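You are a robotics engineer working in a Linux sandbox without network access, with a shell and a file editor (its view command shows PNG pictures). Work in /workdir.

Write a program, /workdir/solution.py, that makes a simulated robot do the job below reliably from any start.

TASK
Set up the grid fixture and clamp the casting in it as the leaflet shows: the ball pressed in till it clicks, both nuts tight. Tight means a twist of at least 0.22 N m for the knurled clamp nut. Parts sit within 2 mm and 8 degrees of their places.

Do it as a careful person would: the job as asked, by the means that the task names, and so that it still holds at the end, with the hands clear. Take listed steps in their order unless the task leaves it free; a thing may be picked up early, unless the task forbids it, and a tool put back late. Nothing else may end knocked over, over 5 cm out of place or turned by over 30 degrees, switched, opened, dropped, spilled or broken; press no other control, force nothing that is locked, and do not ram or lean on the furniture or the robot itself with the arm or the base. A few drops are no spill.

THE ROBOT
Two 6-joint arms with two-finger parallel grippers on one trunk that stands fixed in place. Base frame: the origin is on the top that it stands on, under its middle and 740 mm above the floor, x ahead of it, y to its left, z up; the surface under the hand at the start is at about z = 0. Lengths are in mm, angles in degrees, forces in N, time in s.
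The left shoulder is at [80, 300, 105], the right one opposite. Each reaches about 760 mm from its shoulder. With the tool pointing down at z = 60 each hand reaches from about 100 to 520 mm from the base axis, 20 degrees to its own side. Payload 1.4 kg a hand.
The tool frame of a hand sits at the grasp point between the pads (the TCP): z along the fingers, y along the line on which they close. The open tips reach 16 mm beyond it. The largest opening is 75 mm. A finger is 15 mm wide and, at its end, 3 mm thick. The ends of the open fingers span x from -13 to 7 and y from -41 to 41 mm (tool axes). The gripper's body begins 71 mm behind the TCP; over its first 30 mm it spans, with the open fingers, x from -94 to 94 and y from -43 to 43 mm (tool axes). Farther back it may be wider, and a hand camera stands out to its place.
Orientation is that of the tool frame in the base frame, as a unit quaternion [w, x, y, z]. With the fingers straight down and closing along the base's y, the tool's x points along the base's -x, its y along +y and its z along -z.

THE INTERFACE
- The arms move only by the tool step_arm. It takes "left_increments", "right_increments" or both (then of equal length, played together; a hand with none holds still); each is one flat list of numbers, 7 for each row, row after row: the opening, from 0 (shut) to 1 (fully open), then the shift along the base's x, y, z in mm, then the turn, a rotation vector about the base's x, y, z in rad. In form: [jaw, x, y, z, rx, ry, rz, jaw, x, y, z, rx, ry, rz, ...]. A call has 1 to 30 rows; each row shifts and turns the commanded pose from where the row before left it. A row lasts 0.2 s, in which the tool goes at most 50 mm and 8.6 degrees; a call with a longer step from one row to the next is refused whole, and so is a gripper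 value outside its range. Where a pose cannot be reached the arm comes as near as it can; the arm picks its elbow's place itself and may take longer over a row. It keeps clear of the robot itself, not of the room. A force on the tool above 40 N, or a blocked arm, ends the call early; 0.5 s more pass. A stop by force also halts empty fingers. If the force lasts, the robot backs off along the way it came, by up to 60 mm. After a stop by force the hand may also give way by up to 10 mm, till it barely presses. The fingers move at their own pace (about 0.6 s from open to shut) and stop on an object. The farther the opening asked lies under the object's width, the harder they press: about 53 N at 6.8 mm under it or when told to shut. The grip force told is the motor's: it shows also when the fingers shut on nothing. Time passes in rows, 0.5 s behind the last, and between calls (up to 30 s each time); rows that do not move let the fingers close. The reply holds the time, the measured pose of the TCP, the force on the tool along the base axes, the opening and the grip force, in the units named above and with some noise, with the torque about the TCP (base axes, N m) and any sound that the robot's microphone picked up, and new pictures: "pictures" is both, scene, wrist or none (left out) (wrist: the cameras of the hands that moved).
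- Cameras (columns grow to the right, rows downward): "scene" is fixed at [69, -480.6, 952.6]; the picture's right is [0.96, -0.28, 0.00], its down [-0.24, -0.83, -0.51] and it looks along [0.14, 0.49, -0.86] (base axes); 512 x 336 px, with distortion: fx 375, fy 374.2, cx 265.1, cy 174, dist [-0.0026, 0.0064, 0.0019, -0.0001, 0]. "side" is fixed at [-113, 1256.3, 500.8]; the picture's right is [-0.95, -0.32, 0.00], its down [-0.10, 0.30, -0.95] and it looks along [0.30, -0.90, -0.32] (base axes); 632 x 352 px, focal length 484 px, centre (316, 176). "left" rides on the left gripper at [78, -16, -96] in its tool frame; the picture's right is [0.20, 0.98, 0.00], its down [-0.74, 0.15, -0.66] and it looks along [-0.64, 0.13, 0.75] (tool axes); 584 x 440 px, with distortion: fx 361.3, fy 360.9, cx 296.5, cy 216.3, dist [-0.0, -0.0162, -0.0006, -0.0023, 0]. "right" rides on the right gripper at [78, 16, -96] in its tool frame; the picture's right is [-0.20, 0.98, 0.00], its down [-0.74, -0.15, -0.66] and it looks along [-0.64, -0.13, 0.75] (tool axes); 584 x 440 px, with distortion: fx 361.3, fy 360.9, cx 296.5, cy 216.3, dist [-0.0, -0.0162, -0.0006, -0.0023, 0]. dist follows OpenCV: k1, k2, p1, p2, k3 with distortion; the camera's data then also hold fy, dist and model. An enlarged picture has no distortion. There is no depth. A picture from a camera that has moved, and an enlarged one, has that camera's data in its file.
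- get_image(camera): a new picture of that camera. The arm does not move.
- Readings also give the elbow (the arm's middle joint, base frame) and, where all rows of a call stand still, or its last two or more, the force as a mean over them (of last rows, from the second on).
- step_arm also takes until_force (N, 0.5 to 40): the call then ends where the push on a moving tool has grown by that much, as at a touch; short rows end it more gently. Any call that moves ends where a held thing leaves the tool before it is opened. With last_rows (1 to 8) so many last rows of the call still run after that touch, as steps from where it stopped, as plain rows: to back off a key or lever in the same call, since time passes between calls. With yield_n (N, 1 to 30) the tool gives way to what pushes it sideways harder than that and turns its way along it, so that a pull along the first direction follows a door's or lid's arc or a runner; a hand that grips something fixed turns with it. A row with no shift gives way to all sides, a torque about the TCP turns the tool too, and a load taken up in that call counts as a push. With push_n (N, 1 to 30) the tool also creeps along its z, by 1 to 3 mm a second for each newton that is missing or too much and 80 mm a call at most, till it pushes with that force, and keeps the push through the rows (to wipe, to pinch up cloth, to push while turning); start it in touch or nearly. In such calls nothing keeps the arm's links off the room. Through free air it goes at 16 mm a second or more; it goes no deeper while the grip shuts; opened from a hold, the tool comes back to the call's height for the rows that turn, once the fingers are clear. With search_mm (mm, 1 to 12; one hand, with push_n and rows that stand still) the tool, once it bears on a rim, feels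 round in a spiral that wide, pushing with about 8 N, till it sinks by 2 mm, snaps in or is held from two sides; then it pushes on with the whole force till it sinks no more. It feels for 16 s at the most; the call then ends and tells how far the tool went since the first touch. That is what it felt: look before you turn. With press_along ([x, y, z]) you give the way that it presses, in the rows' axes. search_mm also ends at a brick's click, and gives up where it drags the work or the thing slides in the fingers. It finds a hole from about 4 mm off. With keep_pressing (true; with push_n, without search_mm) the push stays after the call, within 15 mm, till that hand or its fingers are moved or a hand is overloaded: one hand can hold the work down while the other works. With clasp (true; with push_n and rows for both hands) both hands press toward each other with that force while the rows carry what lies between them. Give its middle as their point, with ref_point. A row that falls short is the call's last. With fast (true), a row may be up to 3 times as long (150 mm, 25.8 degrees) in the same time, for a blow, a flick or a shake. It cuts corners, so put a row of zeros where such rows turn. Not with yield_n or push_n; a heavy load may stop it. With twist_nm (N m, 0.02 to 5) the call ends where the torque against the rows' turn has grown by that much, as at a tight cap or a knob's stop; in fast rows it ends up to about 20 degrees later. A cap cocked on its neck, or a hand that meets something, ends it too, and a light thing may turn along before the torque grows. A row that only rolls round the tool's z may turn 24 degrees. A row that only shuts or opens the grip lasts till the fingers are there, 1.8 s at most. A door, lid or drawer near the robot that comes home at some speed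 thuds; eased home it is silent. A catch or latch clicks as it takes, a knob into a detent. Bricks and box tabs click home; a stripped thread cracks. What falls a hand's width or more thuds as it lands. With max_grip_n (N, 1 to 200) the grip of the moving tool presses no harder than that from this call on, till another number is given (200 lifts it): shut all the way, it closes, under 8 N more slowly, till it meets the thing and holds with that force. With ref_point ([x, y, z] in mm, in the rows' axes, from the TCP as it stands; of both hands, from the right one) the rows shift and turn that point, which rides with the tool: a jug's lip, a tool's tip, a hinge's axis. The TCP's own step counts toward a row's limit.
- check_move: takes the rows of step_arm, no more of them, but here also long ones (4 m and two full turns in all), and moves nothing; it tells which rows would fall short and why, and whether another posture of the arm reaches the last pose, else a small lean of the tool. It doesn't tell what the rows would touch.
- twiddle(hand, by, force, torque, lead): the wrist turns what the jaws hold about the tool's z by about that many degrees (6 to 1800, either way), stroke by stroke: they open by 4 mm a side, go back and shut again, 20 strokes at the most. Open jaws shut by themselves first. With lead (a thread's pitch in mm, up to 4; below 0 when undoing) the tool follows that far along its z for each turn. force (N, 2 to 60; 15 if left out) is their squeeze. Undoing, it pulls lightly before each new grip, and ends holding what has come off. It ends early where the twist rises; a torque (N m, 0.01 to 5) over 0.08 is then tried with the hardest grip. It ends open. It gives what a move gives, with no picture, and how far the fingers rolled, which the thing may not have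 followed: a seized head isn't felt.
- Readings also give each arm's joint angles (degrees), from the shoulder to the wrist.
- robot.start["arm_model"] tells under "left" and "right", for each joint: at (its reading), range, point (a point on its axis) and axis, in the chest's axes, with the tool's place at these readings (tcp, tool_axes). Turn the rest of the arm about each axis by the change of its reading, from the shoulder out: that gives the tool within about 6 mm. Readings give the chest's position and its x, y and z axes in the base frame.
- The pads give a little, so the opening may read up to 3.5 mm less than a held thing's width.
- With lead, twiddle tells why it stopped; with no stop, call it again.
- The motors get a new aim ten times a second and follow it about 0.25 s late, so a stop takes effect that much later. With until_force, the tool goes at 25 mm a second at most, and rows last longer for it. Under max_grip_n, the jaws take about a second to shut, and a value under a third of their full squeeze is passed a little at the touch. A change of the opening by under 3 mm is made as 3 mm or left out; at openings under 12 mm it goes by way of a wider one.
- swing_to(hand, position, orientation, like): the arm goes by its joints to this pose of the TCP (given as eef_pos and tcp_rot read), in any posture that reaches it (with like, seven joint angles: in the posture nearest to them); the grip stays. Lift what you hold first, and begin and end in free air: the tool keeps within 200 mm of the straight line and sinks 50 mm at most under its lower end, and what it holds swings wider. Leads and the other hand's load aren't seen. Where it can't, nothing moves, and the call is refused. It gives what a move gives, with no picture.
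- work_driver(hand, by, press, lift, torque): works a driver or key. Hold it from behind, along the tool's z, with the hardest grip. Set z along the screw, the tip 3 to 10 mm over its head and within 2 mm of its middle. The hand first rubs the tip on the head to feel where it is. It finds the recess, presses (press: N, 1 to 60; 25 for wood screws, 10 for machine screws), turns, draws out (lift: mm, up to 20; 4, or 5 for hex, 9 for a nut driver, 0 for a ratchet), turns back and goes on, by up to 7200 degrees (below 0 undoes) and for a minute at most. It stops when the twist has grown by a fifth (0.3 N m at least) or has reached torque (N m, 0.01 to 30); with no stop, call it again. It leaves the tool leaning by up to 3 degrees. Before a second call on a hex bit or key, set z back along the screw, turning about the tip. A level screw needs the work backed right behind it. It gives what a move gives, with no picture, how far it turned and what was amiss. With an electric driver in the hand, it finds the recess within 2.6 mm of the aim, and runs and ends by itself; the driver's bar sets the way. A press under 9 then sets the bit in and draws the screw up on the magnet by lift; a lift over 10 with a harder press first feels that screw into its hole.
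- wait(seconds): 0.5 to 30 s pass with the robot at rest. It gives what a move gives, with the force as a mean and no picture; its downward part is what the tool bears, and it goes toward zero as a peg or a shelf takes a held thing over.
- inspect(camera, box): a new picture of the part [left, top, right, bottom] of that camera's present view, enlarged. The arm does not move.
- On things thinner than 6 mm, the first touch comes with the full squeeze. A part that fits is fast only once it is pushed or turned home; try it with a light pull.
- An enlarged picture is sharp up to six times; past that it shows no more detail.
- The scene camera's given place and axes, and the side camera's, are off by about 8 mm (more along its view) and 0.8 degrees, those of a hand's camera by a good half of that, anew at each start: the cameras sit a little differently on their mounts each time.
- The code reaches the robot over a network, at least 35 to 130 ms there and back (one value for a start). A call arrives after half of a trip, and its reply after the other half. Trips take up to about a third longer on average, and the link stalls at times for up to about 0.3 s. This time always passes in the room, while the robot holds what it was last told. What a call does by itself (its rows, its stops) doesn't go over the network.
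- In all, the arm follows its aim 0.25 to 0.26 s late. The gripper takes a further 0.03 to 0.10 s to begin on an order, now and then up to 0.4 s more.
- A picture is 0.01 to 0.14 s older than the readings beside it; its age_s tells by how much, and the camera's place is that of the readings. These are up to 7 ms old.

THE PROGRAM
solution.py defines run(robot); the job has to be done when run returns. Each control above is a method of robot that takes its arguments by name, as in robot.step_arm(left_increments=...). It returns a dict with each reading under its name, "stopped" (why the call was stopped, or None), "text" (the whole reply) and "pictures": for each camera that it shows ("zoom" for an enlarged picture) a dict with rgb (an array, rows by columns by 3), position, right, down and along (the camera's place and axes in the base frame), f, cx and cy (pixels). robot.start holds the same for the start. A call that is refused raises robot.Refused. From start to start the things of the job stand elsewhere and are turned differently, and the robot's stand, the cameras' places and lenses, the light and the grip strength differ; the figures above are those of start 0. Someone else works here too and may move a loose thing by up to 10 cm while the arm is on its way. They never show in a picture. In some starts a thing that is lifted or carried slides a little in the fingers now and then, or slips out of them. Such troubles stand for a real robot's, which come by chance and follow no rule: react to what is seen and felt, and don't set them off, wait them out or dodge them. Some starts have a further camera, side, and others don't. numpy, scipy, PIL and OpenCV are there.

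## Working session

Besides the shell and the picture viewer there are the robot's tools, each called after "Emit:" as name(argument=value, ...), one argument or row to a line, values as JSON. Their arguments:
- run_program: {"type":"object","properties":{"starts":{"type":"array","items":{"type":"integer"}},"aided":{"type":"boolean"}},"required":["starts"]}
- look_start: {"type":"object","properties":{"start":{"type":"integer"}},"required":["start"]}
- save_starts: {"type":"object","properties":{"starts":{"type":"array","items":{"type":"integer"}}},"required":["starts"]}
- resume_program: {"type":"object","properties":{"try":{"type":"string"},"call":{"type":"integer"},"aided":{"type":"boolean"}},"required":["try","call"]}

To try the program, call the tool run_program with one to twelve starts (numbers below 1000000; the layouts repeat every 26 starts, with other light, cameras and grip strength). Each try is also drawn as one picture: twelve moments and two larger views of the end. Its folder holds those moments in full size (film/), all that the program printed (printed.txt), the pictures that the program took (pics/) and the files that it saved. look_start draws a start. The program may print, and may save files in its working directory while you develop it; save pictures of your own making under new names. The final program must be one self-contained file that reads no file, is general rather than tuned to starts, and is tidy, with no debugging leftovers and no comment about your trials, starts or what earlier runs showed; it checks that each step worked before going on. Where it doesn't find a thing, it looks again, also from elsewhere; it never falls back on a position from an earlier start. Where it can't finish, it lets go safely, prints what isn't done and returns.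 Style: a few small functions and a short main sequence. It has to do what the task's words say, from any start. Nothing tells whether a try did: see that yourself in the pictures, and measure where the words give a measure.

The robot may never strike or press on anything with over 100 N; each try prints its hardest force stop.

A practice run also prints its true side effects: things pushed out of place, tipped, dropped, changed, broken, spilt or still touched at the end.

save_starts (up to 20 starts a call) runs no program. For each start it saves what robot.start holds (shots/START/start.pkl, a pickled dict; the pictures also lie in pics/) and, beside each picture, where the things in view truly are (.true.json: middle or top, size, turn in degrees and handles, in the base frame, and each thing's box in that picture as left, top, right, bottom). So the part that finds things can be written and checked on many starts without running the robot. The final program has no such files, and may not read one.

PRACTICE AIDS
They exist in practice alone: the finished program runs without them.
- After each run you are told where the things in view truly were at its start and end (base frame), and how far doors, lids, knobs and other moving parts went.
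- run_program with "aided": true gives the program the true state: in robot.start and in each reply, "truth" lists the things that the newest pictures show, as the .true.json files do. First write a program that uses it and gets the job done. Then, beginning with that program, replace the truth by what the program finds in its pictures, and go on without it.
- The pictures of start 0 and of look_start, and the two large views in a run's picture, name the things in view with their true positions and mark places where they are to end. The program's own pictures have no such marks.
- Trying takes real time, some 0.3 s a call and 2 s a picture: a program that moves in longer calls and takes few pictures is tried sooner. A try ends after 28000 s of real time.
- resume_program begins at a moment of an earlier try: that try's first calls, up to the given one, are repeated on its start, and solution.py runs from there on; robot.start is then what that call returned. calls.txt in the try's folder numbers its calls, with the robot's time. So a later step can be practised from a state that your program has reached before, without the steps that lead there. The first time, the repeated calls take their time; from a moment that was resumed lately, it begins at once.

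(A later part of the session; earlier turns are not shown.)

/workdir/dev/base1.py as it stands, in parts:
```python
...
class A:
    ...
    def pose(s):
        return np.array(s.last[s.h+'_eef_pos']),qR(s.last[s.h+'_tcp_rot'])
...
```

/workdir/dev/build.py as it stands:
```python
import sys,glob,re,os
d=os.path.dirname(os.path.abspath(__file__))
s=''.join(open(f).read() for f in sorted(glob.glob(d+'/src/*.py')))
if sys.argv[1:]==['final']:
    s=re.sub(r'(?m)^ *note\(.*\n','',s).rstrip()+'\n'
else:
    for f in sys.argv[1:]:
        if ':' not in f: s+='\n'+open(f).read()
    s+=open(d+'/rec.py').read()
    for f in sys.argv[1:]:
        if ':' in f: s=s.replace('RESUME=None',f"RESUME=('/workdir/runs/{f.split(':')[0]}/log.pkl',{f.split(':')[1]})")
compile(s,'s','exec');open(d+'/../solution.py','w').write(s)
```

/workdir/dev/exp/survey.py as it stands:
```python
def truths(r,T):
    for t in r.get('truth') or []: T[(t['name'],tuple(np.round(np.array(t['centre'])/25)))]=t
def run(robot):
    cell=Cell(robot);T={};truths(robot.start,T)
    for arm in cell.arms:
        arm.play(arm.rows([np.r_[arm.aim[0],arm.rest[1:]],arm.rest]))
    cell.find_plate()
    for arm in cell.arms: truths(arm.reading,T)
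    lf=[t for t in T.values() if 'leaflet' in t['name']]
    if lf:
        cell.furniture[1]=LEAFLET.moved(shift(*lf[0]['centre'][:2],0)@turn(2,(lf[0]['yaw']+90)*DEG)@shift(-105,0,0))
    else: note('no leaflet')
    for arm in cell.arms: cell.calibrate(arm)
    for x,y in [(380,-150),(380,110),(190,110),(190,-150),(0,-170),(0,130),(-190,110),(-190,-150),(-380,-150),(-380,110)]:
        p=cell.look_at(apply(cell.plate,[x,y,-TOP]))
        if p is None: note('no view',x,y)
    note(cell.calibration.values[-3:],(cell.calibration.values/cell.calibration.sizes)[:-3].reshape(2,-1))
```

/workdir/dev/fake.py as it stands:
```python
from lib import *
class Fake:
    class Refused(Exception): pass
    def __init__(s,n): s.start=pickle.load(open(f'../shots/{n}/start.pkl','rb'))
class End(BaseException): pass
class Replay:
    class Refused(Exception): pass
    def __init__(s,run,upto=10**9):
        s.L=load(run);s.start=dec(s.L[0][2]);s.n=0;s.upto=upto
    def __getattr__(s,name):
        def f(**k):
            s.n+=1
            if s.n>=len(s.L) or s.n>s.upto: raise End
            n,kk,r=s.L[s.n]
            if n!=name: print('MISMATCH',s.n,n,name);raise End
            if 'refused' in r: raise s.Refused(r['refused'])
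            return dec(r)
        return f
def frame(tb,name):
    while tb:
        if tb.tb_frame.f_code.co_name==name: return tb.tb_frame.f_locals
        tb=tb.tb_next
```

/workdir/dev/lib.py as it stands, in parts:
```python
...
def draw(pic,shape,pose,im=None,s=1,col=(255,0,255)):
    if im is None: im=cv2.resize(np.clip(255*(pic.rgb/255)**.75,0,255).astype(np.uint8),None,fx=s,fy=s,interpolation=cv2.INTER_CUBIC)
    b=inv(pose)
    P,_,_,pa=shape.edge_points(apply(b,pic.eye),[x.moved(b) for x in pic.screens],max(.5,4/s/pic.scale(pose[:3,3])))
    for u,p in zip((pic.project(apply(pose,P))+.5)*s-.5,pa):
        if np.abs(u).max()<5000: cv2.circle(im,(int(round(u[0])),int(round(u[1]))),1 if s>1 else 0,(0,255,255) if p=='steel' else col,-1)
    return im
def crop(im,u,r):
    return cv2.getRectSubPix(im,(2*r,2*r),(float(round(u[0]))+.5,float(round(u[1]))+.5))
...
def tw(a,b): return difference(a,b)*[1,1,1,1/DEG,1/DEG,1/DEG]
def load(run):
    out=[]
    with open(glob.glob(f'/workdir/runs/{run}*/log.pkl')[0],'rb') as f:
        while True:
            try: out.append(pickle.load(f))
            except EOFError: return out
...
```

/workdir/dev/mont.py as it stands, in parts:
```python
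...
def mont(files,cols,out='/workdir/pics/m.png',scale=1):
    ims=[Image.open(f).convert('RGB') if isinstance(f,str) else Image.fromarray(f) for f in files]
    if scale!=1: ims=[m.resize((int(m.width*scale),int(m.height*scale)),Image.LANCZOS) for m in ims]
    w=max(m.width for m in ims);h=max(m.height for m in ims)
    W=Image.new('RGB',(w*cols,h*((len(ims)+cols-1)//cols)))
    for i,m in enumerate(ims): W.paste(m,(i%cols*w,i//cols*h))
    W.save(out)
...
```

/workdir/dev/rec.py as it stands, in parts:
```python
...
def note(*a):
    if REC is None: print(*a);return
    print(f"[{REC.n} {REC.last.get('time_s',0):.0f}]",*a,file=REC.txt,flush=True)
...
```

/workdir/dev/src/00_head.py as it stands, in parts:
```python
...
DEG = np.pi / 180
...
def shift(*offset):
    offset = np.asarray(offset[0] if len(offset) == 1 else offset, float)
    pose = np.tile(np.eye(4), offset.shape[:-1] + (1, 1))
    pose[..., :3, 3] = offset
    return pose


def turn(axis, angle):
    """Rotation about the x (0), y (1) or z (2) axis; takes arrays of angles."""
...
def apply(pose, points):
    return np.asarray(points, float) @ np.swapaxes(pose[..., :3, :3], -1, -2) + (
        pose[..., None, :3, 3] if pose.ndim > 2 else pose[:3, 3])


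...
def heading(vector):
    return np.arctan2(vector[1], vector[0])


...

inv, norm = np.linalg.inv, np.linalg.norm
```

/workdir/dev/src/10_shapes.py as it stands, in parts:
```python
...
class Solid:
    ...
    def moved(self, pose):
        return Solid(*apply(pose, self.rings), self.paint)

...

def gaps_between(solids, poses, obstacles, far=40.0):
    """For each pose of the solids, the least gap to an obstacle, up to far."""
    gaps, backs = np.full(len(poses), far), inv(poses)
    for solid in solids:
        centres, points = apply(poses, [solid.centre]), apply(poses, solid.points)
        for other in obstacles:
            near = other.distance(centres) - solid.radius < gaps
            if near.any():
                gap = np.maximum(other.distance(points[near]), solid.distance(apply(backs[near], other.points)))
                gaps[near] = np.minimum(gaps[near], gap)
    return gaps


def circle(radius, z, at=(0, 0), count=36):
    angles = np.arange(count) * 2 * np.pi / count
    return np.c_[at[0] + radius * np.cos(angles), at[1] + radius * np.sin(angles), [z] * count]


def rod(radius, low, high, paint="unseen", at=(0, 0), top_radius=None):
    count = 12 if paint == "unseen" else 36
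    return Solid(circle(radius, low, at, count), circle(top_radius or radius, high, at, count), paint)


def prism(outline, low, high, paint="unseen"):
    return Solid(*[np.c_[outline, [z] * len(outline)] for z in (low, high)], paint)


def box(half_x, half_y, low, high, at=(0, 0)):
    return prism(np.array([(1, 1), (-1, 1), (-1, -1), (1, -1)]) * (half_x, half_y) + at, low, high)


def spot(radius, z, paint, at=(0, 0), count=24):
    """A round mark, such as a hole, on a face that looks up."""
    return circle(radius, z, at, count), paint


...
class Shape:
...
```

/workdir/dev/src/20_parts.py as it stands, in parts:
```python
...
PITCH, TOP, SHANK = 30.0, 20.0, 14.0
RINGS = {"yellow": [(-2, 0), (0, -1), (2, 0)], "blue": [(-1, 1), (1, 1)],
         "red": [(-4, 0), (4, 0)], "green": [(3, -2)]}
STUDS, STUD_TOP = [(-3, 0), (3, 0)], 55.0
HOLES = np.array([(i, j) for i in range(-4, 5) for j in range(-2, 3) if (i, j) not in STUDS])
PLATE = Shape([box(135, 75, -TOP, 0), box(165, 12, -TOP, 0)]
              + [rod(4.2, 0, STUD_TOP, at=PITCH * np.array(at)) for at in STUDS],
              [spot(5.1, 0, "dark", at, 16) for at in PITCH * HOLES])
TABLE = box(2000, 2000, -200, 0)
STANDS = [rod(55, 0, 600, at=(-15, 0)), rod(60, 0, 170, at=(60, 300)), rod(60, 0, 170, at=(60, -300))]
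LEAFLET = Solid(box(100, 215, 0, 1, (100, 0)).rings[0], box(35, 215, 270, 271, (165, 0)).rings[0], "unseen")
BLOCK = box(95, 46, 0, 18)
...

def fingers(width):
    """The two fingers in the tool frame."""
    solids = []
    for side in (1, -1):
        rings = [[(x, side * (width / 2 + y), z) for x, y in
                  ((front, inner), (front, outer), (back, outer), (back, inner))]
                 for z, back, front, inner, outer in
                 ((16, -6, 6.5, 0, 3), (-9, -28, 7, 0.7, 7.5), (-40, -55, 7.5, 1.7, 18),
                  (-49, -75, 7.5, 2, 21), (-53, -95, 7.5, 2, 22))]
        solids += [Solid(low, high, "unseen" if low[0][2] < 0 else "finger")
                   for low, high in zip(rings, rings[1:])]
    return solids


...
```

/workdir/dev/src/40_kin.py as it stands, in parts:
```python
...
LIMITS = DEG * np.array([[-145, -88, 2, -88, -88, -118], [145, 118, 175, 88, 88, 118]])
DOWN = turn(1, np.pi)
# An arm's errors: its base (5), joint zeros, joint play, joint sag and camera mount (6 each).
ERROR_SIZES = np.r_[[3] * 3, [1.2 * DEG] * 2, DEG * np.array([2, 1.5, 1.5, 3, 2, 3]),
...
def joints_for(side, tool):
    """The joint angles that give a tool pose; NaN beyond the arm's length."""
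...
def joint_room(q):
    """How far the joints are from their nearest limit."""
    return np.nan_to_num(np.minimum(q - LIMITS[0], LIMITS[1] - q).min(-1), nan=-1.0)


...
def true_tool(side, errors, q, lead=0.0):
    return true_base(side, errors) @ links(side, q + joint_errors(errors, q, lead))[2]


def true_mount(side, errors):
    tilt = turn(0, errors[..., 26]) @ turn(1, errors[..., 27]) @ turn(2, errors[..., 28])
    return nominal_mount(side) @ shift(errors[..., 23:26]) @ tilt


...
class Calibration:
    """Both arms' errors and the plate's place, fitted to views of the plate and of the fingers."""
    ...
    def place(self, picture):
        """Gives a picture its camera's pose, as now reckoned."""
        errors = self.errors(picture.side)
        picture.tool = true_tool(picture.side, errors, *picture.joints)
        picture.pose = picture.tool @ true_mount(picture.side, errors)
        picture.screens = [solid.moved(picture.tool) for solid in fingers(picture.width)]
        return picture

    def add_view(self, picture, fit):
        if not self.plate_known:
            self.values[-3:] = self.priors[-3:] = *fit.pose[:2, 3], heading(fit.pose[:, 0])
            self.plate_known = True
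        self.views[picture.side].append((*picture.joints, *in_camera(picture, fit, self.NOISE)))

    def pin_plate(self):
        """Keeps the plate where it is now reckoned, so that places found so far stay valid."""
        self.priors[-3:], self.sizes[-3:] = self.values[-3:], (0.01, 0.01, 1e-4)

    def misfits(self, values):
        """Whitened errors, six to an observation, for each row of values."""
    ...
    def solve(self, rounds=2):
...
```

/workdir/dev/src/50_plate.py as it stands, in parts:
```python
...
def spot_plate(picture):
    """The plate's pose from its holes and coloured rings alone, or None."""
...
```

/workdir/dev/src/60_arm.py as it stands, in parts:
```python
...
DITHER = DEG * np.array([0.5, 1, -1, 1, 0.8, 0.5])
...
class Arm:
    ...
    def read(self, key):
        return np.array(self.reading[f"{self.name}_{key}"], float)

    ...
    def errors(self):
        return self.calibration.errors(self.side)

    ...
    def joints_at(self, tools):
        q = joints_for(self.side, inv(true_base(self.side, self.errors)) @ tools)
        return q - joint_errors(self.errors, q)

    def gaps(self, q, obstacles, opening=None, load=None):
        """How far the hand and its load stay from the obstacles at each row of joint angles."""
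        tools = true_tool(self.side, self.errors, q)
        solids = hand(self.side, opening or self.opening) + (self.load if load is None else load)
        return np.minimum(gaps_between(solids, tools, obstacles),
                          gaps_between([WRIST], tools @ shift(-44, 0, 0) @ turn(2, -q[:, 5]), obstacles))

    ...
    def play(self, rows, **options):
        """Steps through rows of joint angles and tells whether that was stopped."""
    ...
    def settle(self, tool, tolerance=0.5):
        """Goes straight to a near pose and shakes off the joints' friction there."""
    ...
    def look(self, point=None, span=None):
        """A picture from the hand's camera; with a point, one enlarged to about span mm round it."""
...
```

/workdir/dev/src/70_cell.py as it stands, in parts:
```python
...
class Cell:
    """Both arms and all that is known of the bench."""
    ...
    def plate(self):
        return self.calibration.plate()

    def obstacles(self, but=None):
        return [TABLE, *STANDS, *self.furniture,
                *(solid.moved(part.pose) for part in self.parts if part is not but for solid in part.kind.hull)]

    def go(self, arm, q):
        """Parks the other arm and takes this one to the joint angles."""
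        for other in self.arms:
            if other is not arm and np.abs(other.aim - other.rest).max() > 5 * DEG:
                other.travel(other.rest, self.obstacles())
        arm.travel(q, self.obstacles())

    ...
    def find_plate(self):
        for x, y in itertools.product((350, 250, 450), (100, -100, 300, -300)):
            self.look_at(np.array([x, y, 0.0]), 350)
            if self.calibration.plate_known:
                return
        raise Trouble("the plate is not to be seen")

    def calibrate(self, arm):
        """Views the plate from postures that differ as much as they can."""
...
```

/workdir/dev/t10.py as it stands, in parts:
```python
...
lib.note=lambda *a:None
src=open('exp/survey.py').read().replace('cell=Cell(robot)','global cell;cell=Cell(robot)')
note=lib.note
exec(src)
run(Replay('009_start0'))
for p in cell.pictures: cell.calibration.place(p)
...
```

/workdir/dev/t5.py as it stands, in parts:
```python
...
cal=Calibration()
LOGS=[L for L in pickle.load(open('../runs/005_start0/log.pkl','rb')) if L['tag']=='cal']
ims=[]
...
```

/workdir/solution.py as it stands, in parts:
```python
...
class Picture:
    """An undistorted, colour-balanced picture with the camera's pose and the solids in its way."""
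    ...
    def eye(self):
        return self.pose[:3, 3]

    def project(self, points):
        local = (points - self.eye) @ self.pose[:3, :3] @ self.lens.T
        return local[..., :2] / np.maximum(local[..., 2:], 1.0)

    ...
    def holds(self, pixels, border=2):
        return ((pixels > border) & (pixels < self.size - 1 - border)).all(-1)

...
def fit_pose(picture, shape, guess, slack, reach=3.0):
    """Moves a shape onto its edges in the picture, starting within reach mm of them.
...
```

View /workdir/pics/m.png

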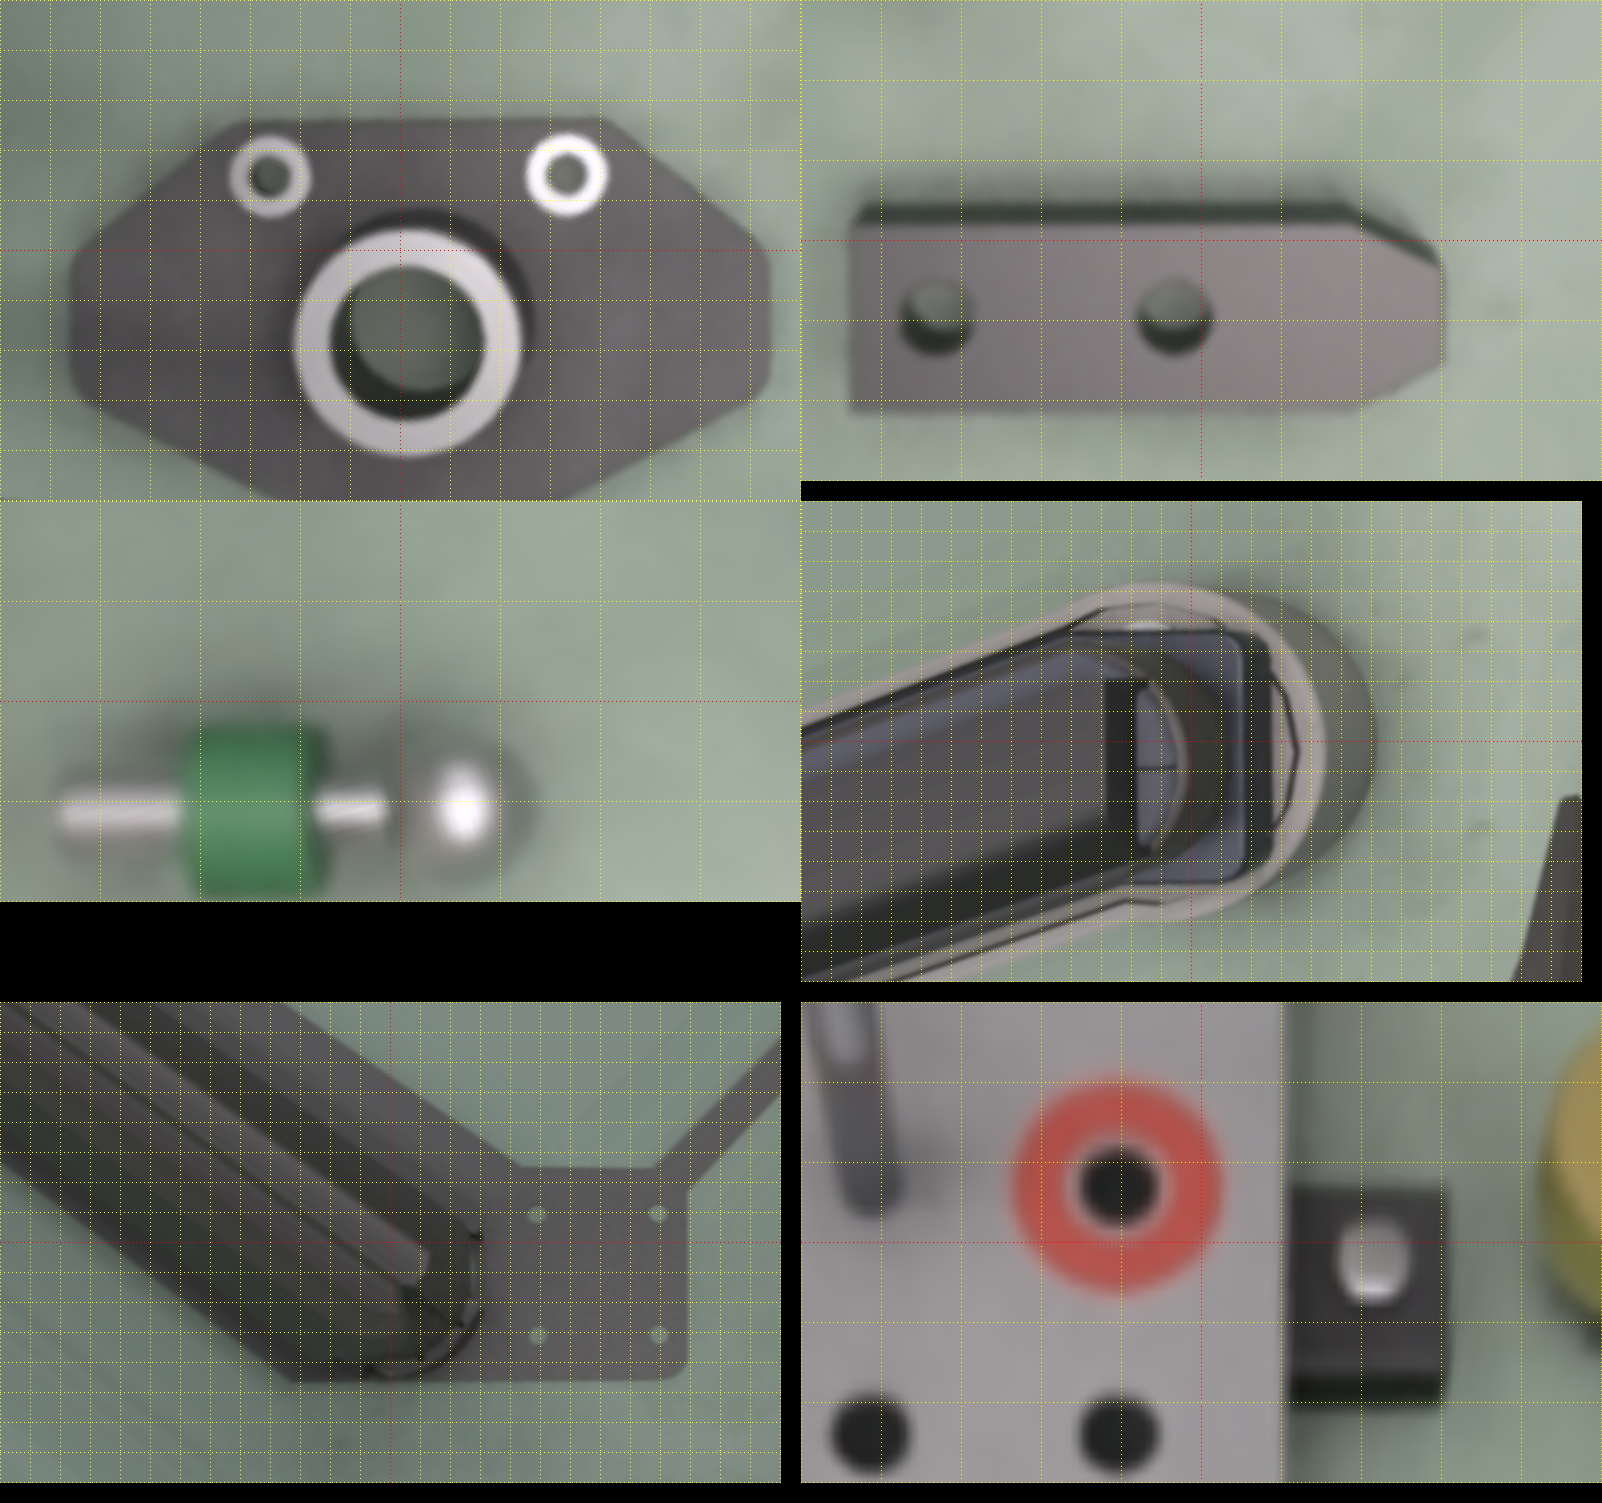

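```bash
cd /workdir/dev; cat > off.py <<'E'
from fake import *
import time,lib
def qpose(L,h):
    T=shift(L[h+'_eef_pos']);w,x,y,z=L[h+'_tcp_rot'];T[:3,:3]=Rotation.from_quat([x,y,z,w]).as_matrix();return T
def mkpic(L,cal,name=None):
    h=L['h'];side=1 if h=='left' else -1
    q=joints_for(side,qpose(L,h));C=shift(L['cmd'][0]);C[:3,:3]=L['cmd'][1]
    lead=np.clip((joints_for(side,C)-q)/(.3*DEG),-1,1)
    p=Picture(list(L['pictures'].values())[0],[.97,1,1.11] if side>0 else [1.02,1,1.05])
    p.joints=(q,lead);p.side=side;p.width=L[h+'_grip_width']
    return cal.place(p)
def quiet():
    lib.note=lambda *a:None
E
cat > t11.py <<'E'
from off import *
quiet();note=lib.note
exec(open('exp/survey.py').read().replace('cell=Cell(robot)','global cell;cell=Cell(robot)'))
run(Replay('009_start0'))
c6=cell.calibration
cal=Calibration()
for L in pickle.load(open('../runs/005_start0/log.pkl','rb')):
    if L['tag']!='cal': continue
    p=mkpic(L,cal);g=spot_plate(p)
    if g is None: continue
    cal.add_view(p,fit_pose(p,PLATE,g,[5]*3+[2*DEG]*3,reach=1.5))
for s in (1,-1): cal.views[s]+=c6.views[s]
cal.solve(6)
pickle.dump(cal,open('cal_all.pkl','wb'))
def show(c):
    print('plate',c.values[-3:]*[1,1,1/DEG],'rms',np.sqrt((c.misfits(c.values[None])**2).mean((0,1))))
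    for s in (1,-1):
        e=c.errors(s);print(' base',e[:3],e[3:5]/DEG,'zero',e[5:11]/DEG,'play',e[11:17]/DEG,'\n   sag',e[17:23]/DEG,'mount',e[23:26],e[26:]/DEG)
show(cal);show(c6)
for s in (1,-1):
  for x,y in [(360,70),(450,300*s),(200,300*s),(150,0),(300,600*s),(500,0)]:
    q=joints_for(s,shift(x,y,20)@turn(2,heading([x-60,y-300*s]))@turn(1,-15*DEG)@DOWN)
    a,b=[inv(c.plate())@true_tool(s,c.errors(s),q) for c in (cal,c6)]
    print(s,x,y,tw(b,a),tw(b@true_mount(s,c6.errors(s)),a@true_mount(s,cal.errors(s)))[:3])
S=Shape([rod(11,0,11,'yellow')])
for p in cell.pictures:
    cal.place(p)
    for xy in [(415,449),(190,254),(154,162)]:
        if p.holds(p.project(np.array([*xy,14])),20):
            f=max((fit_pose(p,S,shift(xy[0]+dx,xy[1]+dy,14),[10,10,.01,1e-4,1e-4,1e-4],6) for dx in (0,10) for dy in (0,6)),key=lambda f:f.support)
            if f.support>.5: print(xy,p.side,f.pose[:2,3]-xy,round(f.support,2))
E
python3 t11.py
```

```text
plate [360.78  70.94 -89.19] rms [0.69 0.63 0.75 0.57 0.61 0.54]
 base [ 0.35  2.34 -2.96] [ 0.15 -1.52] zero [ 1.19  1.26 -0.5  -1.05  1.11  0.63] play [-0.18 -0.03 -0.01 -0.02 -0.04 -0.03] 
   sag [ 0.    0.24  0.01  0.58 -0.31  0.  ] mount [ 1.43  3.63 -3.04] [-0.37  0.26  0.18]
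 base [-0.36 -2.34  0.91] [ 0.02 -0.74] zero [ 0.47  0.39  0.14 -4.18 -0.6   4.61] play [-0.17 -0.03 -0.03 -0.02 -0.06 -0.03] 
   sag [ 0.    0.32  0.08  0.16 -0.36  0.  ] mount [-0.38 -0.62  3.06] [ 0.45 -0.18  0.03]
plate [360.88  69.91 -89.3 ] rms [0.3  0.3  0.37 0.39 0.35 0.42]
 base [ 0.33  2.2  -1.82] [ 0.23 -1.17] zero [ 1.12  1.04 -0.38 -1.03  1.09  0.7 ] play [-0.07  0.   -0.02  0.    0.07  0.04] 
   sag [ 0.    0.12 -0.05  0.06 -0.19  0.  ] mount [ 1.63  2.93 -2.82] [-0.37  0.27  0.19]
 base [-0.33 -2.19 -0.32] [ 0.09 -0.75] zero [ 0.42  0.19  0.25 -4.09 -0.54  4.65] play [-0.14 -0.06 -0.04  0.01  0.03 -0.  ] 
   sag [ 0.    0.44  0.02  0.14 -0.41  0.  ] mount [-0.39 -0.39  2.66] [ 0.45 -0.19  0.03]
1 360 70 [-0.32 -0.38  0.82 -0.02 -0.12 -0.03] [-0.76 -0.44  0.03]
1 450 300 [-0.8  -0.44  0.71  0.04  0.12 -0.02] [-0.8  -0.73 -0.11]
1 200 300 [-0.64 -0.53  0.6  -0.03  0.12 -0.02] [-0.63 -0.71 -0.09]
1 150 0 [ 0.04 -0.65  1.51 -0.2  -0.25 -0.03] [-0.58 -0.27  0.54]
1 300 600 [-1.18 -1.01  2.01 -0.13  0.41 -0.02] [-0.54 -1.08  0.79]
numpy/linalg/_linalg.py:2431: RuntimeWarning: invalid value encountered in det
  r = _umath_linalg.det(a, signature=signature)
Traceback (most recent call last):
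  File "/workdir/dev/t11.py", line 24, in <module>
    print(s,x,y,tw(b,a),tw(b@true_mount(s,c6.errors(s)),a@true_mount(s,cal.errors(s)))[:3])
                ~~^^^^^
  File "/workdir/dev/lib.py", line 17, in tw
    def tw(a,b): return difference(a,b)*[1,1,1,1/DEG,1/DEG,1/DEG]
                        ~~~~~~~~~~^^^^^
  File "/workdir/dev/src/00_head.py", line 50, in difference
    rotation = Rotation.from_matrix(pose[:3, :3] @ origin[:3, :3].T)
  File "scipy/spatial/transform/_rotation.pyx", line 1159, in scipy.spatial.transform._rotation.Rotation.from_matrix
numpy.linalg.LinAlgError: SVD did not converge
```

```bash
cd /workdir/dev; sed -i 's/(300,600\*s),(500,0)\]/(300,600*s),(400,0)]/' t11.py; python3 t11.py | tail -n +16
```

```text
1 400 0 [-0.24 -0.3   1.09 -0.01 -0.15 -0.03] [-0.74 -0.34  0.24]
-1 360 70 [-0.53  0.06 -0.48 -0.   -0.02  0.  ] [-0.39 -0.09 -0.06]
-1 450 -300 [-0.97  0.15 -0.83 -0.04  0.02  0.  ] [-0.95 -0.03 -0.35]
-1 200 -300 [-0.7   0.29 -1.1   0.04  0.02  0.  ] [-0.69  0.01 -0.76]
-1 150 0 [-0.25  0.32 -0.51  0.04  0.03  0.  ] [-0.    0.2  -0.19]
-1 300 -600 [-1.26  0.57 -1.19 -0.05  0.07  0.  ] [-1.36  0.49 -0.63]
-1 400 0 [-0.61  0.06 -0.53 -0.01 -0.01  0.  ] [-0.48 -0.11 -0.1 ]
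(190, 254) 1 [8.55 2.26] 0.84
(415, 449) -1 [ 3.67 -0.64] 0.58
(415, 449) -1 [ 5.03 -2.36] 0.56
(190, 254) -1 [10.22 -1.15] 0.59
(154, 162) -1 [10.66 -0.08] 0.62
(154, 162) -1 [10.71  1.99] 0.69
(415, 449) -1 [4.19 2.41] 0.6
(190, 254) -1 [8.9  0.34] 0.59
(154, 162) -1 [9.86 0.3 ] 0.62
(415, 449) 1 [5.32 6.32] 0.52
```

```bash
cd /workdir/dev; python3 - <<'E'
s=open('src/10_shapes.py').read()
s=s.replace('''def gaps_between(''','''class Sphere(Solid):
    """A steel ball on the z axis."""

    def __init__(self, radius, z):
        super().__init__(circle(0.8 * radius, z - 0.6 * radius), circle(0.8 * radius, z + 0.6 * radius), "steel")

    def edges(self, eye):
        axes = np.linalg.svd([eye - self.centre])[2]
        ring = self.centre + circle(self.radius, 0) @ axes[::-1]
        return ring, np.roll(ring, -1, 0), np.ones(len(ring), bool)


def gaps_between(''')
open('src/10_shapes.py','w').write(s)
s=open('src/20_parts.py').read()
s=s.replace("box(165, 12, -TOP, 0)","box(157, 12, -TOP, 0)")
s=s.replace("STANDS = [rod(55, 0, 600, at=(-15, 0)), rod(60, 0, 170, at=(60, 300)), rod(60, 0, 170, at=(60, -300))]",
"STANDS = [rod(62, 0, 70), rod(45, 0, 600, at=(-15, 0)), rod(55, 0, 170, at=(60, 300)), rod(55, 0, 170, at=(60, -300))]")
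s=s.replace('''

def fingers(width):''','''

@dataclass(eq=False)
class Kind:
    """A sort of part. Its frame's z is up and its origin lies on the face that it is seated on."""
    name: str
    paint: str
    shape: Shape
    hull: list
    rests: list        # the poses in which it can lie on the bench
    places: list       # its poses on the plate
    width: float       # between the fingers
    grip: tuple        # the point between the fingertips
    entry: float       # how far above its place it first meets something
    round: bool = True


def peg(name, paint, radius, height, head):
    """A part with a steel shank for a ringed hole, a painted body and a steel head."""
    top = max(solid.points[:, 2].max() for solid in head) + 3 * (paint == "green")
    solids = [rod(4, -SHANK, 1 - SHANK, "steel", top_radius=5), rod(5, 1 - SHANK, 0, "steel"),
              rod(radius, 0, height, paint), *head]
    rests = [shift(0, 0, SHANK), shift(0, 0, radius) @ turn(1, np.pi / 2)]
    if paint == "yellow":
        rests.append(shift(0, 0, top) @ DOWN)
    return Kind(name, paint, Shape(solids), [rod(5, -SHANK, 0), rod(radius, 0, top)], rests,
                [shift(PITCH * i, PITCH * j, 0) for i, j in RINGS[paint]], 2 * radius, (0, 0, 7), SHANK)


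def mirrored(half):
    return half + [(x, -y) for x, y in half[::-1]]


FLANGE = [(y, x) for x, y in mirrored([(-41, 18), (-13, 71), (13, 71), (41, 38)])]
BAR = mirrored([(-41, 12), (22, 12), (34, 6)])
PAD = peg("rest pad", "yellow", 11, 11.2, [rod(8.3, 11.2, 13.7, "steel")])
PIN = peg("locating pin", "blue", 9, 13, [rod(4, 13, 24.5, "steel"), rod(4, 24.5, 27, "steel", top_radius=1.5)])
POST = peg("heel post", "red", 9, 21.5, [rod(4, 21.5, 27, "steel"), rod(4, 27, 29, "steel", top_radius=2.7)])
BALL = peg("tooling ball", "green", 9, 14, [rod(4, 14, 21, "steel"), Sphere(7, 27)])
CASTING = Kind("casting", "dark",
               Shape([prism(FLANGE, 0, 8, "dark"), rod(22, 8, 26, "dark")],
                     [spot(15, 26, "dark"), spot(21.8, 26, "bright", count=36)]
                     + [spot(radius, 8, paint, (x, 30)) for x in (-30, 30)
                        for radius, paint in ((4.4, "dark"), (8.2, "bright"))]),
               [prism(FLANGE, 0, 8), rod(22, 8, 26)], [np.eye(4)], [shift(0, 0, 14)], 44, (0, 0, 16), 13, False)
STRAP = Kind("strap clamp", "dark", Shape([prism(BAR, 0, 12, "dark")], [spot(4.6, 12, "dark", (x, 0)) for x in (-30, 0)]),
             [prism(BAR, 0, 12)], [np.eye(4)], [shift(-90, 0, 22), shift(90, 0, 22) @ turn(2, np.pi)],
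             24, (-10, 0, 7), STUD_TOP - 22, False)
NUT = Kind("clamp nut", "brass", Shape([rod(10.5, 0, 8, "brass"), rod(15.8, 8, 19.6, "brass")], [spot(4.2, 20, "dark")]),
           [rod(16, 0, 20)], [np.eye(4)], [shift(-90, 0, 34), shift(90, 0, 34)], 32, (0, 0, 14), STUD_TOP - 34)
KINDS = [PAD, PIN, POST, BALL, CASTING, STRAP, NUT]


@dataclass(eq=False)
class Part:
    kind: Kind
    pose: np.ndarray
    support: float = 0.0
    seated: bool = False


def fingers(width):''')
open('src/20_parts.py','w').write(s)
s=open('src/40_kin.py').read().replace('DOWN = turn(1, np.pi)\n','');open('src/40_kin.py','w').write(s)
s=open('src/00_head.py').read().replace('inv, norm = np.linalg.inv, np.linalg.norm\n','inv, norm = np.linalg.inv, np.linalg.norm\nDOWN = turn(1, np.pi)\n\n');open('src/00_head.py','w').write(s)
E
cat > exp/pre.py <<'E'
TRUTH={}
def pre(robot):
    cell=Cell(robot)
    for arm in cell.arms:
        arm.play(arm.rows([np.r_[arm.aim[0],arm.rest[1:]],arm.rest]))
    cell.find_plate()
    cell.furniture[1]=LEAFLET.moved(shift(662,151,0)@turn(2,1*DEG)@shift(-105,0,0))
    for arm in cell.arms: cell.calibrate(arm)
    cell.calibration.pin_plate()
    G=shift(12,-.5,0)@turn(2,.017)
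    cell.furniture=[s.moved(cell.plate) for s in PLATE.solids]+[cell.furniture[1].moved(G),BLOCK.moved(G@shift(330,360,0)@turn(2,np.pi/2))]
    for k,x,y,a in [(PAD,415,449,0),(PAD,190,254,0),(PAD,154,162,0),(PIN,473,181,0),(PIN,255,358,0),(POST,428,298,0),(POST,166,434,0),(BALL,514,18,165),(CASTING,490,-173,104),(STRAP,194,-298,-164),(STRAP,189,-10,139),(NUT,359,-123,0),(NUT,482,-339,0)]:
        cell.parts.append(Part(k,G@shift(x,y,0)@turn(2,a*DEG)@(shift(-10,0,0)@k.rests[1] if k is BALL else shift(3.5,0,0) if k is STRAP else k.rests[0])))
    return cell
def grip_pose(kind,tilt,spin,zg=11): return shift(kind.grip)@turn(2,spin)@turn(1,tilt)@DOWN@shift(0,0,-zg)
def best_spin(cell,arm,part,pose,tilt,spins=None,hover=45,zg=11):
    spins=DEG*np.arange(0,360,10) if spins is None else np.array(spins)
    T=pose@grip_pose(part.kind,tilt*DEG,spins,zg)
    q=arm.joints_at(T);q2=arm.joints_at(shift(0,0,hover)@T)
    room=np.minimum(joint_room(q),joint_room(q2))/DEG;ok=room>2
    gap=np.full(len(q),-99.);gap[ok]=arm.gaps(q[ok],cell.obstacles(part)[1:],part.kind.width+20,[])
    sc=np.minimum(room,15)+np.minimum(gap,8)*3-np.abs(np.nan_to_num(q[:,5]))
    i=sc.argmax();note('spin',spins[i]/DEG,'room',room[i],'gap',gap[i],'q',q[i]/DEG)
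    return spins[i]
def F(arm): return (arm.read('wrist_force'),arm.read('grip_width'),arm.read('grip_force'))
def measure(arm,part,slack=(6,6,1.5,1e-3,1e-3,.1),span=None,reach=4):
    k=part.kind
    pic=arm.look(apply(part.pose,k.grip),span or 3.2*max(s.radius for s in k.hull)+15)
    f=max((fit_pose(pic,k.shape,shift(dx,dy,0)@part.pose,slack,reach) for dx in (-5,0,5) for dy in (-5,0,5)),key=lambda f:f.support)
    note('measure',k.name,round(f.support,2),f.count,tw(f.pose,part.pose));return f,pic
E
cat > exp/e1.py <<'E'
def run(robot):
    cell=pre(robot);L,R=cell.arms
    note('calibrated')
    for i,arm in [(1,L),(7,R),(8,R),(10,R),(11,R)]:
        part=cell.parts[i]
        pose=shift(part.pose[:2,3].tolist()+[0])
        for tilt in ((0,) if i==1 else (-5,) if i>7 else (-30,)):
            T=pose@grip_pose(part.kind,tilt*DEG,best_spin(cell,arm,part,pose,tilt,hover=65))
            cell.go(arm,arm.joints_at(shift(0,0,65)@T));note('plain',(arm.aim-arm.joints)/DEG)
            arm.settle(shift(0,0,65)@T,9);note('settle',tw(arm.tool,shift(0,0,65)@T))
            measure(arm,part)
        if i in(1,11):
            DB=DEG*np.array([.35,.9,.75,.65,.5,.35])
            for name in ['plain','ff',(1.4,.3,20),(1.1,.5,10),(.9,.6,6),(.7,.5,6)]:
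                arm.settle(shift(0,0,65)@T,9);e0=tw(arm.tool,shift(0,0,65)@T)
                q0=arm.aim;G=shift(0,0,40)@T
                rows=np.array([arm.joints_at(shift(0,0,z)@T) for z in np.linspace(65,40,9)[1:]])
                if name=='plain': rows=np.vstack([rows,rows[-1]])
                elif name=='ff': rows=np.vstack([rows,rows[-1]])+DB*np.clip((rows[-1]-q0)/(.2*DEG),-1,1)
                else:
                    a=np.r_[[name[0]]*8,np.linspace(*name),0];a*=(-1)**np.arange(len(a))
                    rows=np.vstack([rows,[rows[-1]]*(name[2]+1)])+a[:,None]*DITHER
                arm.play(rows);note(name,e0[:3],tw(arm.tool,G),(arm.joints-arm.joints_at(G))/DEG)
E
python3 build.py exp/pre.py exp/e1.py
```

```text
(no output)
```

Emit:
run_program(
  starts=[0],
)

```text
start 0: the program ran to its end; ended at 273 s after 91 calls; force stops 0; side effects: none; picture: runs/010_start0/film.png
truly, at the start (base frame, mm): yellow rest pad middle [415.0, 449.0, 14.0], turned -64.0 degrees; yellow rest pad middle [190.0, 254.0, 14.0], turned -18.0 degrees; yellow rest pad middle [154.0, 162.0, 14.0], turned 31.0 degrees; blue locating pin middle [473.0, 181.0, 21.0], turned 113.0 degrees; blue locating pin middle [255.0, 358.0, 21.0], turned 153.0 degrees; red heel post middle [428.0, 298.0, 22.0], turned -160.0 degrees; red heel post middle [166.0, 434.0, 22.0], turned -19.0 degrees; bearing cover casting middle [490.0, -173.0, 13.0], turned 104.0 degrees; black strap clamp middle [194.0, -298.0, 6.0], turned -164.0 degrees; black strap clamp middle [189.0, -10.0, 6.0], turned 139.0 degrees; green tooling ball middle [514.0, 18.0, 9.0], turned 165.0 degrees; knurled clamp nut middle [359.0, -123.0, 10.0], turned 37.0 degrees; knurled clamp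 nut middle [482.0, -339.0, 10.0], turned -157.0 degrees; locator block middle [330.0, 360.0, 9.0], turned -90.0 degrees; fixture leaflet middle [662.0, 151.0, 133.0], turned -89.0 degrees
truly, at the end (base frame, mm): yellow rest pad middle [415.0, 449.0, 14.0], turned -64.0 degrees; yellow rest pad middle [190.0, 254.0, 14.0], turned -18.0 degrees; yellow rest pad middle [154.0, 162.0, 14.0], turned 31.0 degrees; blue locating pin middle [473.0, 181.0, 21.0], turned 113.0 degrees; blue locating pin middle [255.0, 358.0, 21.0], turned 153.0 degrees; red heel post middle [428.0, 298.0, 22.0], turned -160.0 degrees; red heel post middle [166.0, 434.0, 22.0], turned -19.0 degrees; bearing cover casting middle [490.0, -173.0, 13.0], turned 104.0 degrees; black strap clamp middle [194.0, -298.0, 6.0], turned -164.0 degrees; black strap clamp middle [189.0, -10.0, 6.0], turned 139.0 degrees; green tooling ball middle [514.0, 18.0, 9.0], turned 165.0 degrees; knurled clamp nut middle [359.0, -123.0, 10.0], turned 37.0 degrees; knurled clamp nut middle [482.0, -339.0, 10.0], turned -157.0 degrees; locator block middle [330.0, 360.0, 9.0], turned -90.0 degrees; fixture leaflet middle [662.0, 151.0, 133.0], turned -89.0 degrees
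calls 91 real 429 cpu 5
```

```bash
cd /workdir; grep -v plate runs/010_start0/notes.txt | cut -c1-220
```

```text
[47 0] calibrated
[47 0] spin 0.0 room 17.800762874408562 gap 10.585902348026565 q [-14.91 -13.81 141.97  53.45  -0.3  -14.43]
[49 112] plain [-0.41  0.54  0.14 -0.08 -0.55 -0.5 ]
[50 117] settle [ 0.65  0.36 -1.31 -0.01  0.01  0.03]
[51 0] measure rest pad 0.54 158 [ 0.89  1.66 -0.96  0.    0.01  1.78]
[53 125] plain [-0.07 -0.6   0.62] [-0.05  0.23  2.72 -0.01 -0.2   0.04] [ 0.04 -0.29 -0.47  0.55 -0.05  0.01]
[55 133] ff [ 0.43  0.53 -0.15] [-1.92  0.17 -0.73 -0.08  0.39  0.24] [ 0.05  0.05  0.21  0.08  0.1  -0.09]
[57 145] (1.4, 0.3, 20) [ 0.44  0.03 -0.19] [-0.61  0.21  0.31 -0.09  0.12  0.06] [ 0.11 -0.05 -0.    0.15  0.15  0.08]
[59 155] (1.1, 0.5, 10) [-0.47 -0.4   0.7 ] [ 0.9   0.29  0.09 -0.19 -0.11 -0.12] [ 0.21  0.03 -0.08 -0.11  0.2   0.42]
[61 164] (0.9, 0.6, 6) [ 0.44  0.44 -0.11] [ 0.37  0.24  0.08 -0.22 -0.22  0.2 ] [ 0.23 -0.16  0.12 -0.11  0.2   0.09]
[63 173] (0.7, 0.5, 6) [-0.06  0.23 -0.1 ] [ 0.44 -0.1   0.91 -0.01 -0.19 -0.3 ] [-0.08 -0.09 -0.2   0.09 -0.05  0.24]
[63 173] spin 29.999999999999996 room 19.659709473376857 gap 19.159409834433063 q [34.36 55.3  49.82 48.65  2.65 -0.2 ]
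[66 184] plain [ 0.07  0.47  0.72 -0.52  0.36  0.29]
[67 189] settle [-0.54 -0.8  -1.59 -0.28  0.18  0.29]
[68 0] measure tooling ball 0.27 119 [11.13  5.84 -3.35  0.    0.01  2.75]
[68 0] spin 260.0 room -4.856565436554153 gap -99.0 q [ 13.47  44.38  64.33  77.23   4.9  109.47]
[69 193] plain [-3.89 -2.62  2.43  5.68  0.62 18.29]
[72 200] settle [ 1.61 21.19 -8.18  0.77 -2.53 12.13]
[73 0] measure casting 0.67 361 [ 0.85 -1.12 -1.68  0.02 -0.01 -0.9 ]
[73 0] spin 59.99999999999999 room 19.783178858799864 gap 37.7485981362336 q [ 65.46  19.79 104.76  54.13   0.52   1.41]
[74 205] plain [ 0.7  -0.35  1.18 -1.86 -0.09 -0.84]
[75 210] settle [-0.58 -2.88  5.34 -0.02  0.39 -0.42]
[76 0] measure strap clamp 1.0 234 [ 0.42  0.49 -2.91  0.   -0.   -0.64]
[76 0] spin 80.0 room 14.054535361412265 gap 9.404826637119179 q [ 33.27  26.18  94.19  60.03  -3.46 -50.67]
[77 213] plain [-0.22  0.4  -0.08  0.01 -0.58 -0.64]
[78 218] settle [-0.26  0.18 -0.6  -0.01  0.3  -0.16]
[79 0] measure clamp nut 0.48 155 [-0.21 -1.74 -3.09 -0.01  0.01 -5.03]
[81 226] plain [-0.77 -0.51 -0.  ] [ 1.46  1.14  6.69  0.47 -0.73 -0.25] [ 0.01 -0.57 -0.71  0.46  0.04  0.21]
[83 234] ff [1.15 0.06 0.13] [-0.5   0.73 -0.29 -0.14  0.1  -0.1 ] [ 0.18  0.2  -0.15  0.17  0.08  0.27]
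[85 245] (1.4, 0.3, 20) [-0.88 -0.41  0.43] [ 0.42  0.4   1.25  0.14 -0.07  0.18] [-0.01 -0.05 -0.22  0.18 -0.09 -0.15]
[87 255] (1.1, 0.5, 10) [1.02 0.8  0.12] [-0.78 -0.32  1.44  0.14 -0.19 -0.23] [ 0.01 -0.41  0.28 -0.09  0.01  0.19]
[89 264] (0.9, 0.6, 6) [-0.35 -0.13 -0.77] [ 0.6   0.71  2.57  0.29 -0.54 -0.13] [ 0.04 -0.42  0.03 -0.19  0.07  0.15]
[91 273] (0.7, 0.5, 6) [-0.83  0.71 -0.47] [ 1.89 -0.26  3.64  0.3  -0.56 -0.27] [-0.12 -0.34 -0.31  0.08  0.07  0.07]
```

```bash
cd /workdir/dev; cat > t12.py <<'E'
from off import *
quiet();note=lib.note
exec(open('exp/pre.py').read().replace('cell=Cell(robot)','global cell;cell=Cell(robot)'));exec(open('exp/e1.py').read())
M=[];m0=measure
def measure(arm,part,**k):
    f,p=m0(arm,part,**k);M.append((part,f,p));return f,p
run(Replay('010_start0'))
ims=[]
for part,f,p in M:
    if part.kind is BALL: 
        f=max((fit_pose(p,BALL.shape,shift(dx,dy,-2)@part.pose@r,(6,6,1.5,1e-3,1e-3,.1),3) for dx in range(-10,11,5) for dy in range(-10,11,5) for r in (np.eye(4),shift(0,0,14)@turn(0,np.pi))),key=lambda f:f.support)
    f=fit_pose(p,part.kind.shape,f.pose,(6,6,6,1e-3,1e-3,.1),1);print(part.kind.name,f.support,f.pose[:3,3])
    ims.append(crop(draw(p,part.kind.shape,f.pose,s=2),2*p.project(apply(f.pose,part.kind.grip)),320))
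pickle.dump([(KINDS.index(a.kind),f.pose,p.__dict__|{'screens':[]}) for a,f,p in M],open('m10.pkl','wb'))
p=cell.calibration.place(cell.pictures[5])
S=Shape([box(135,75,-22,0)]);S.solids[0].paint='dark'
ims.append(draw(p,S,cell.plate,s=2)[:640,300:940])
mont(ims,3)
E
python3 t12.py
```

```text
rest pad 0.5403911483833989 [198.57 258.36  12.97]
tooling ball 0.4024650154405515 [550.1   30.92   2.27]
casting 0.6688612384222633 [ 505.7  -166.35   -1.79]
strap clamp 0.9973110281771722 [198.92  -4.51  -3.01]
clamp nut 0.4091612618651259 [ 373.14 -118.28   -4.69]
```

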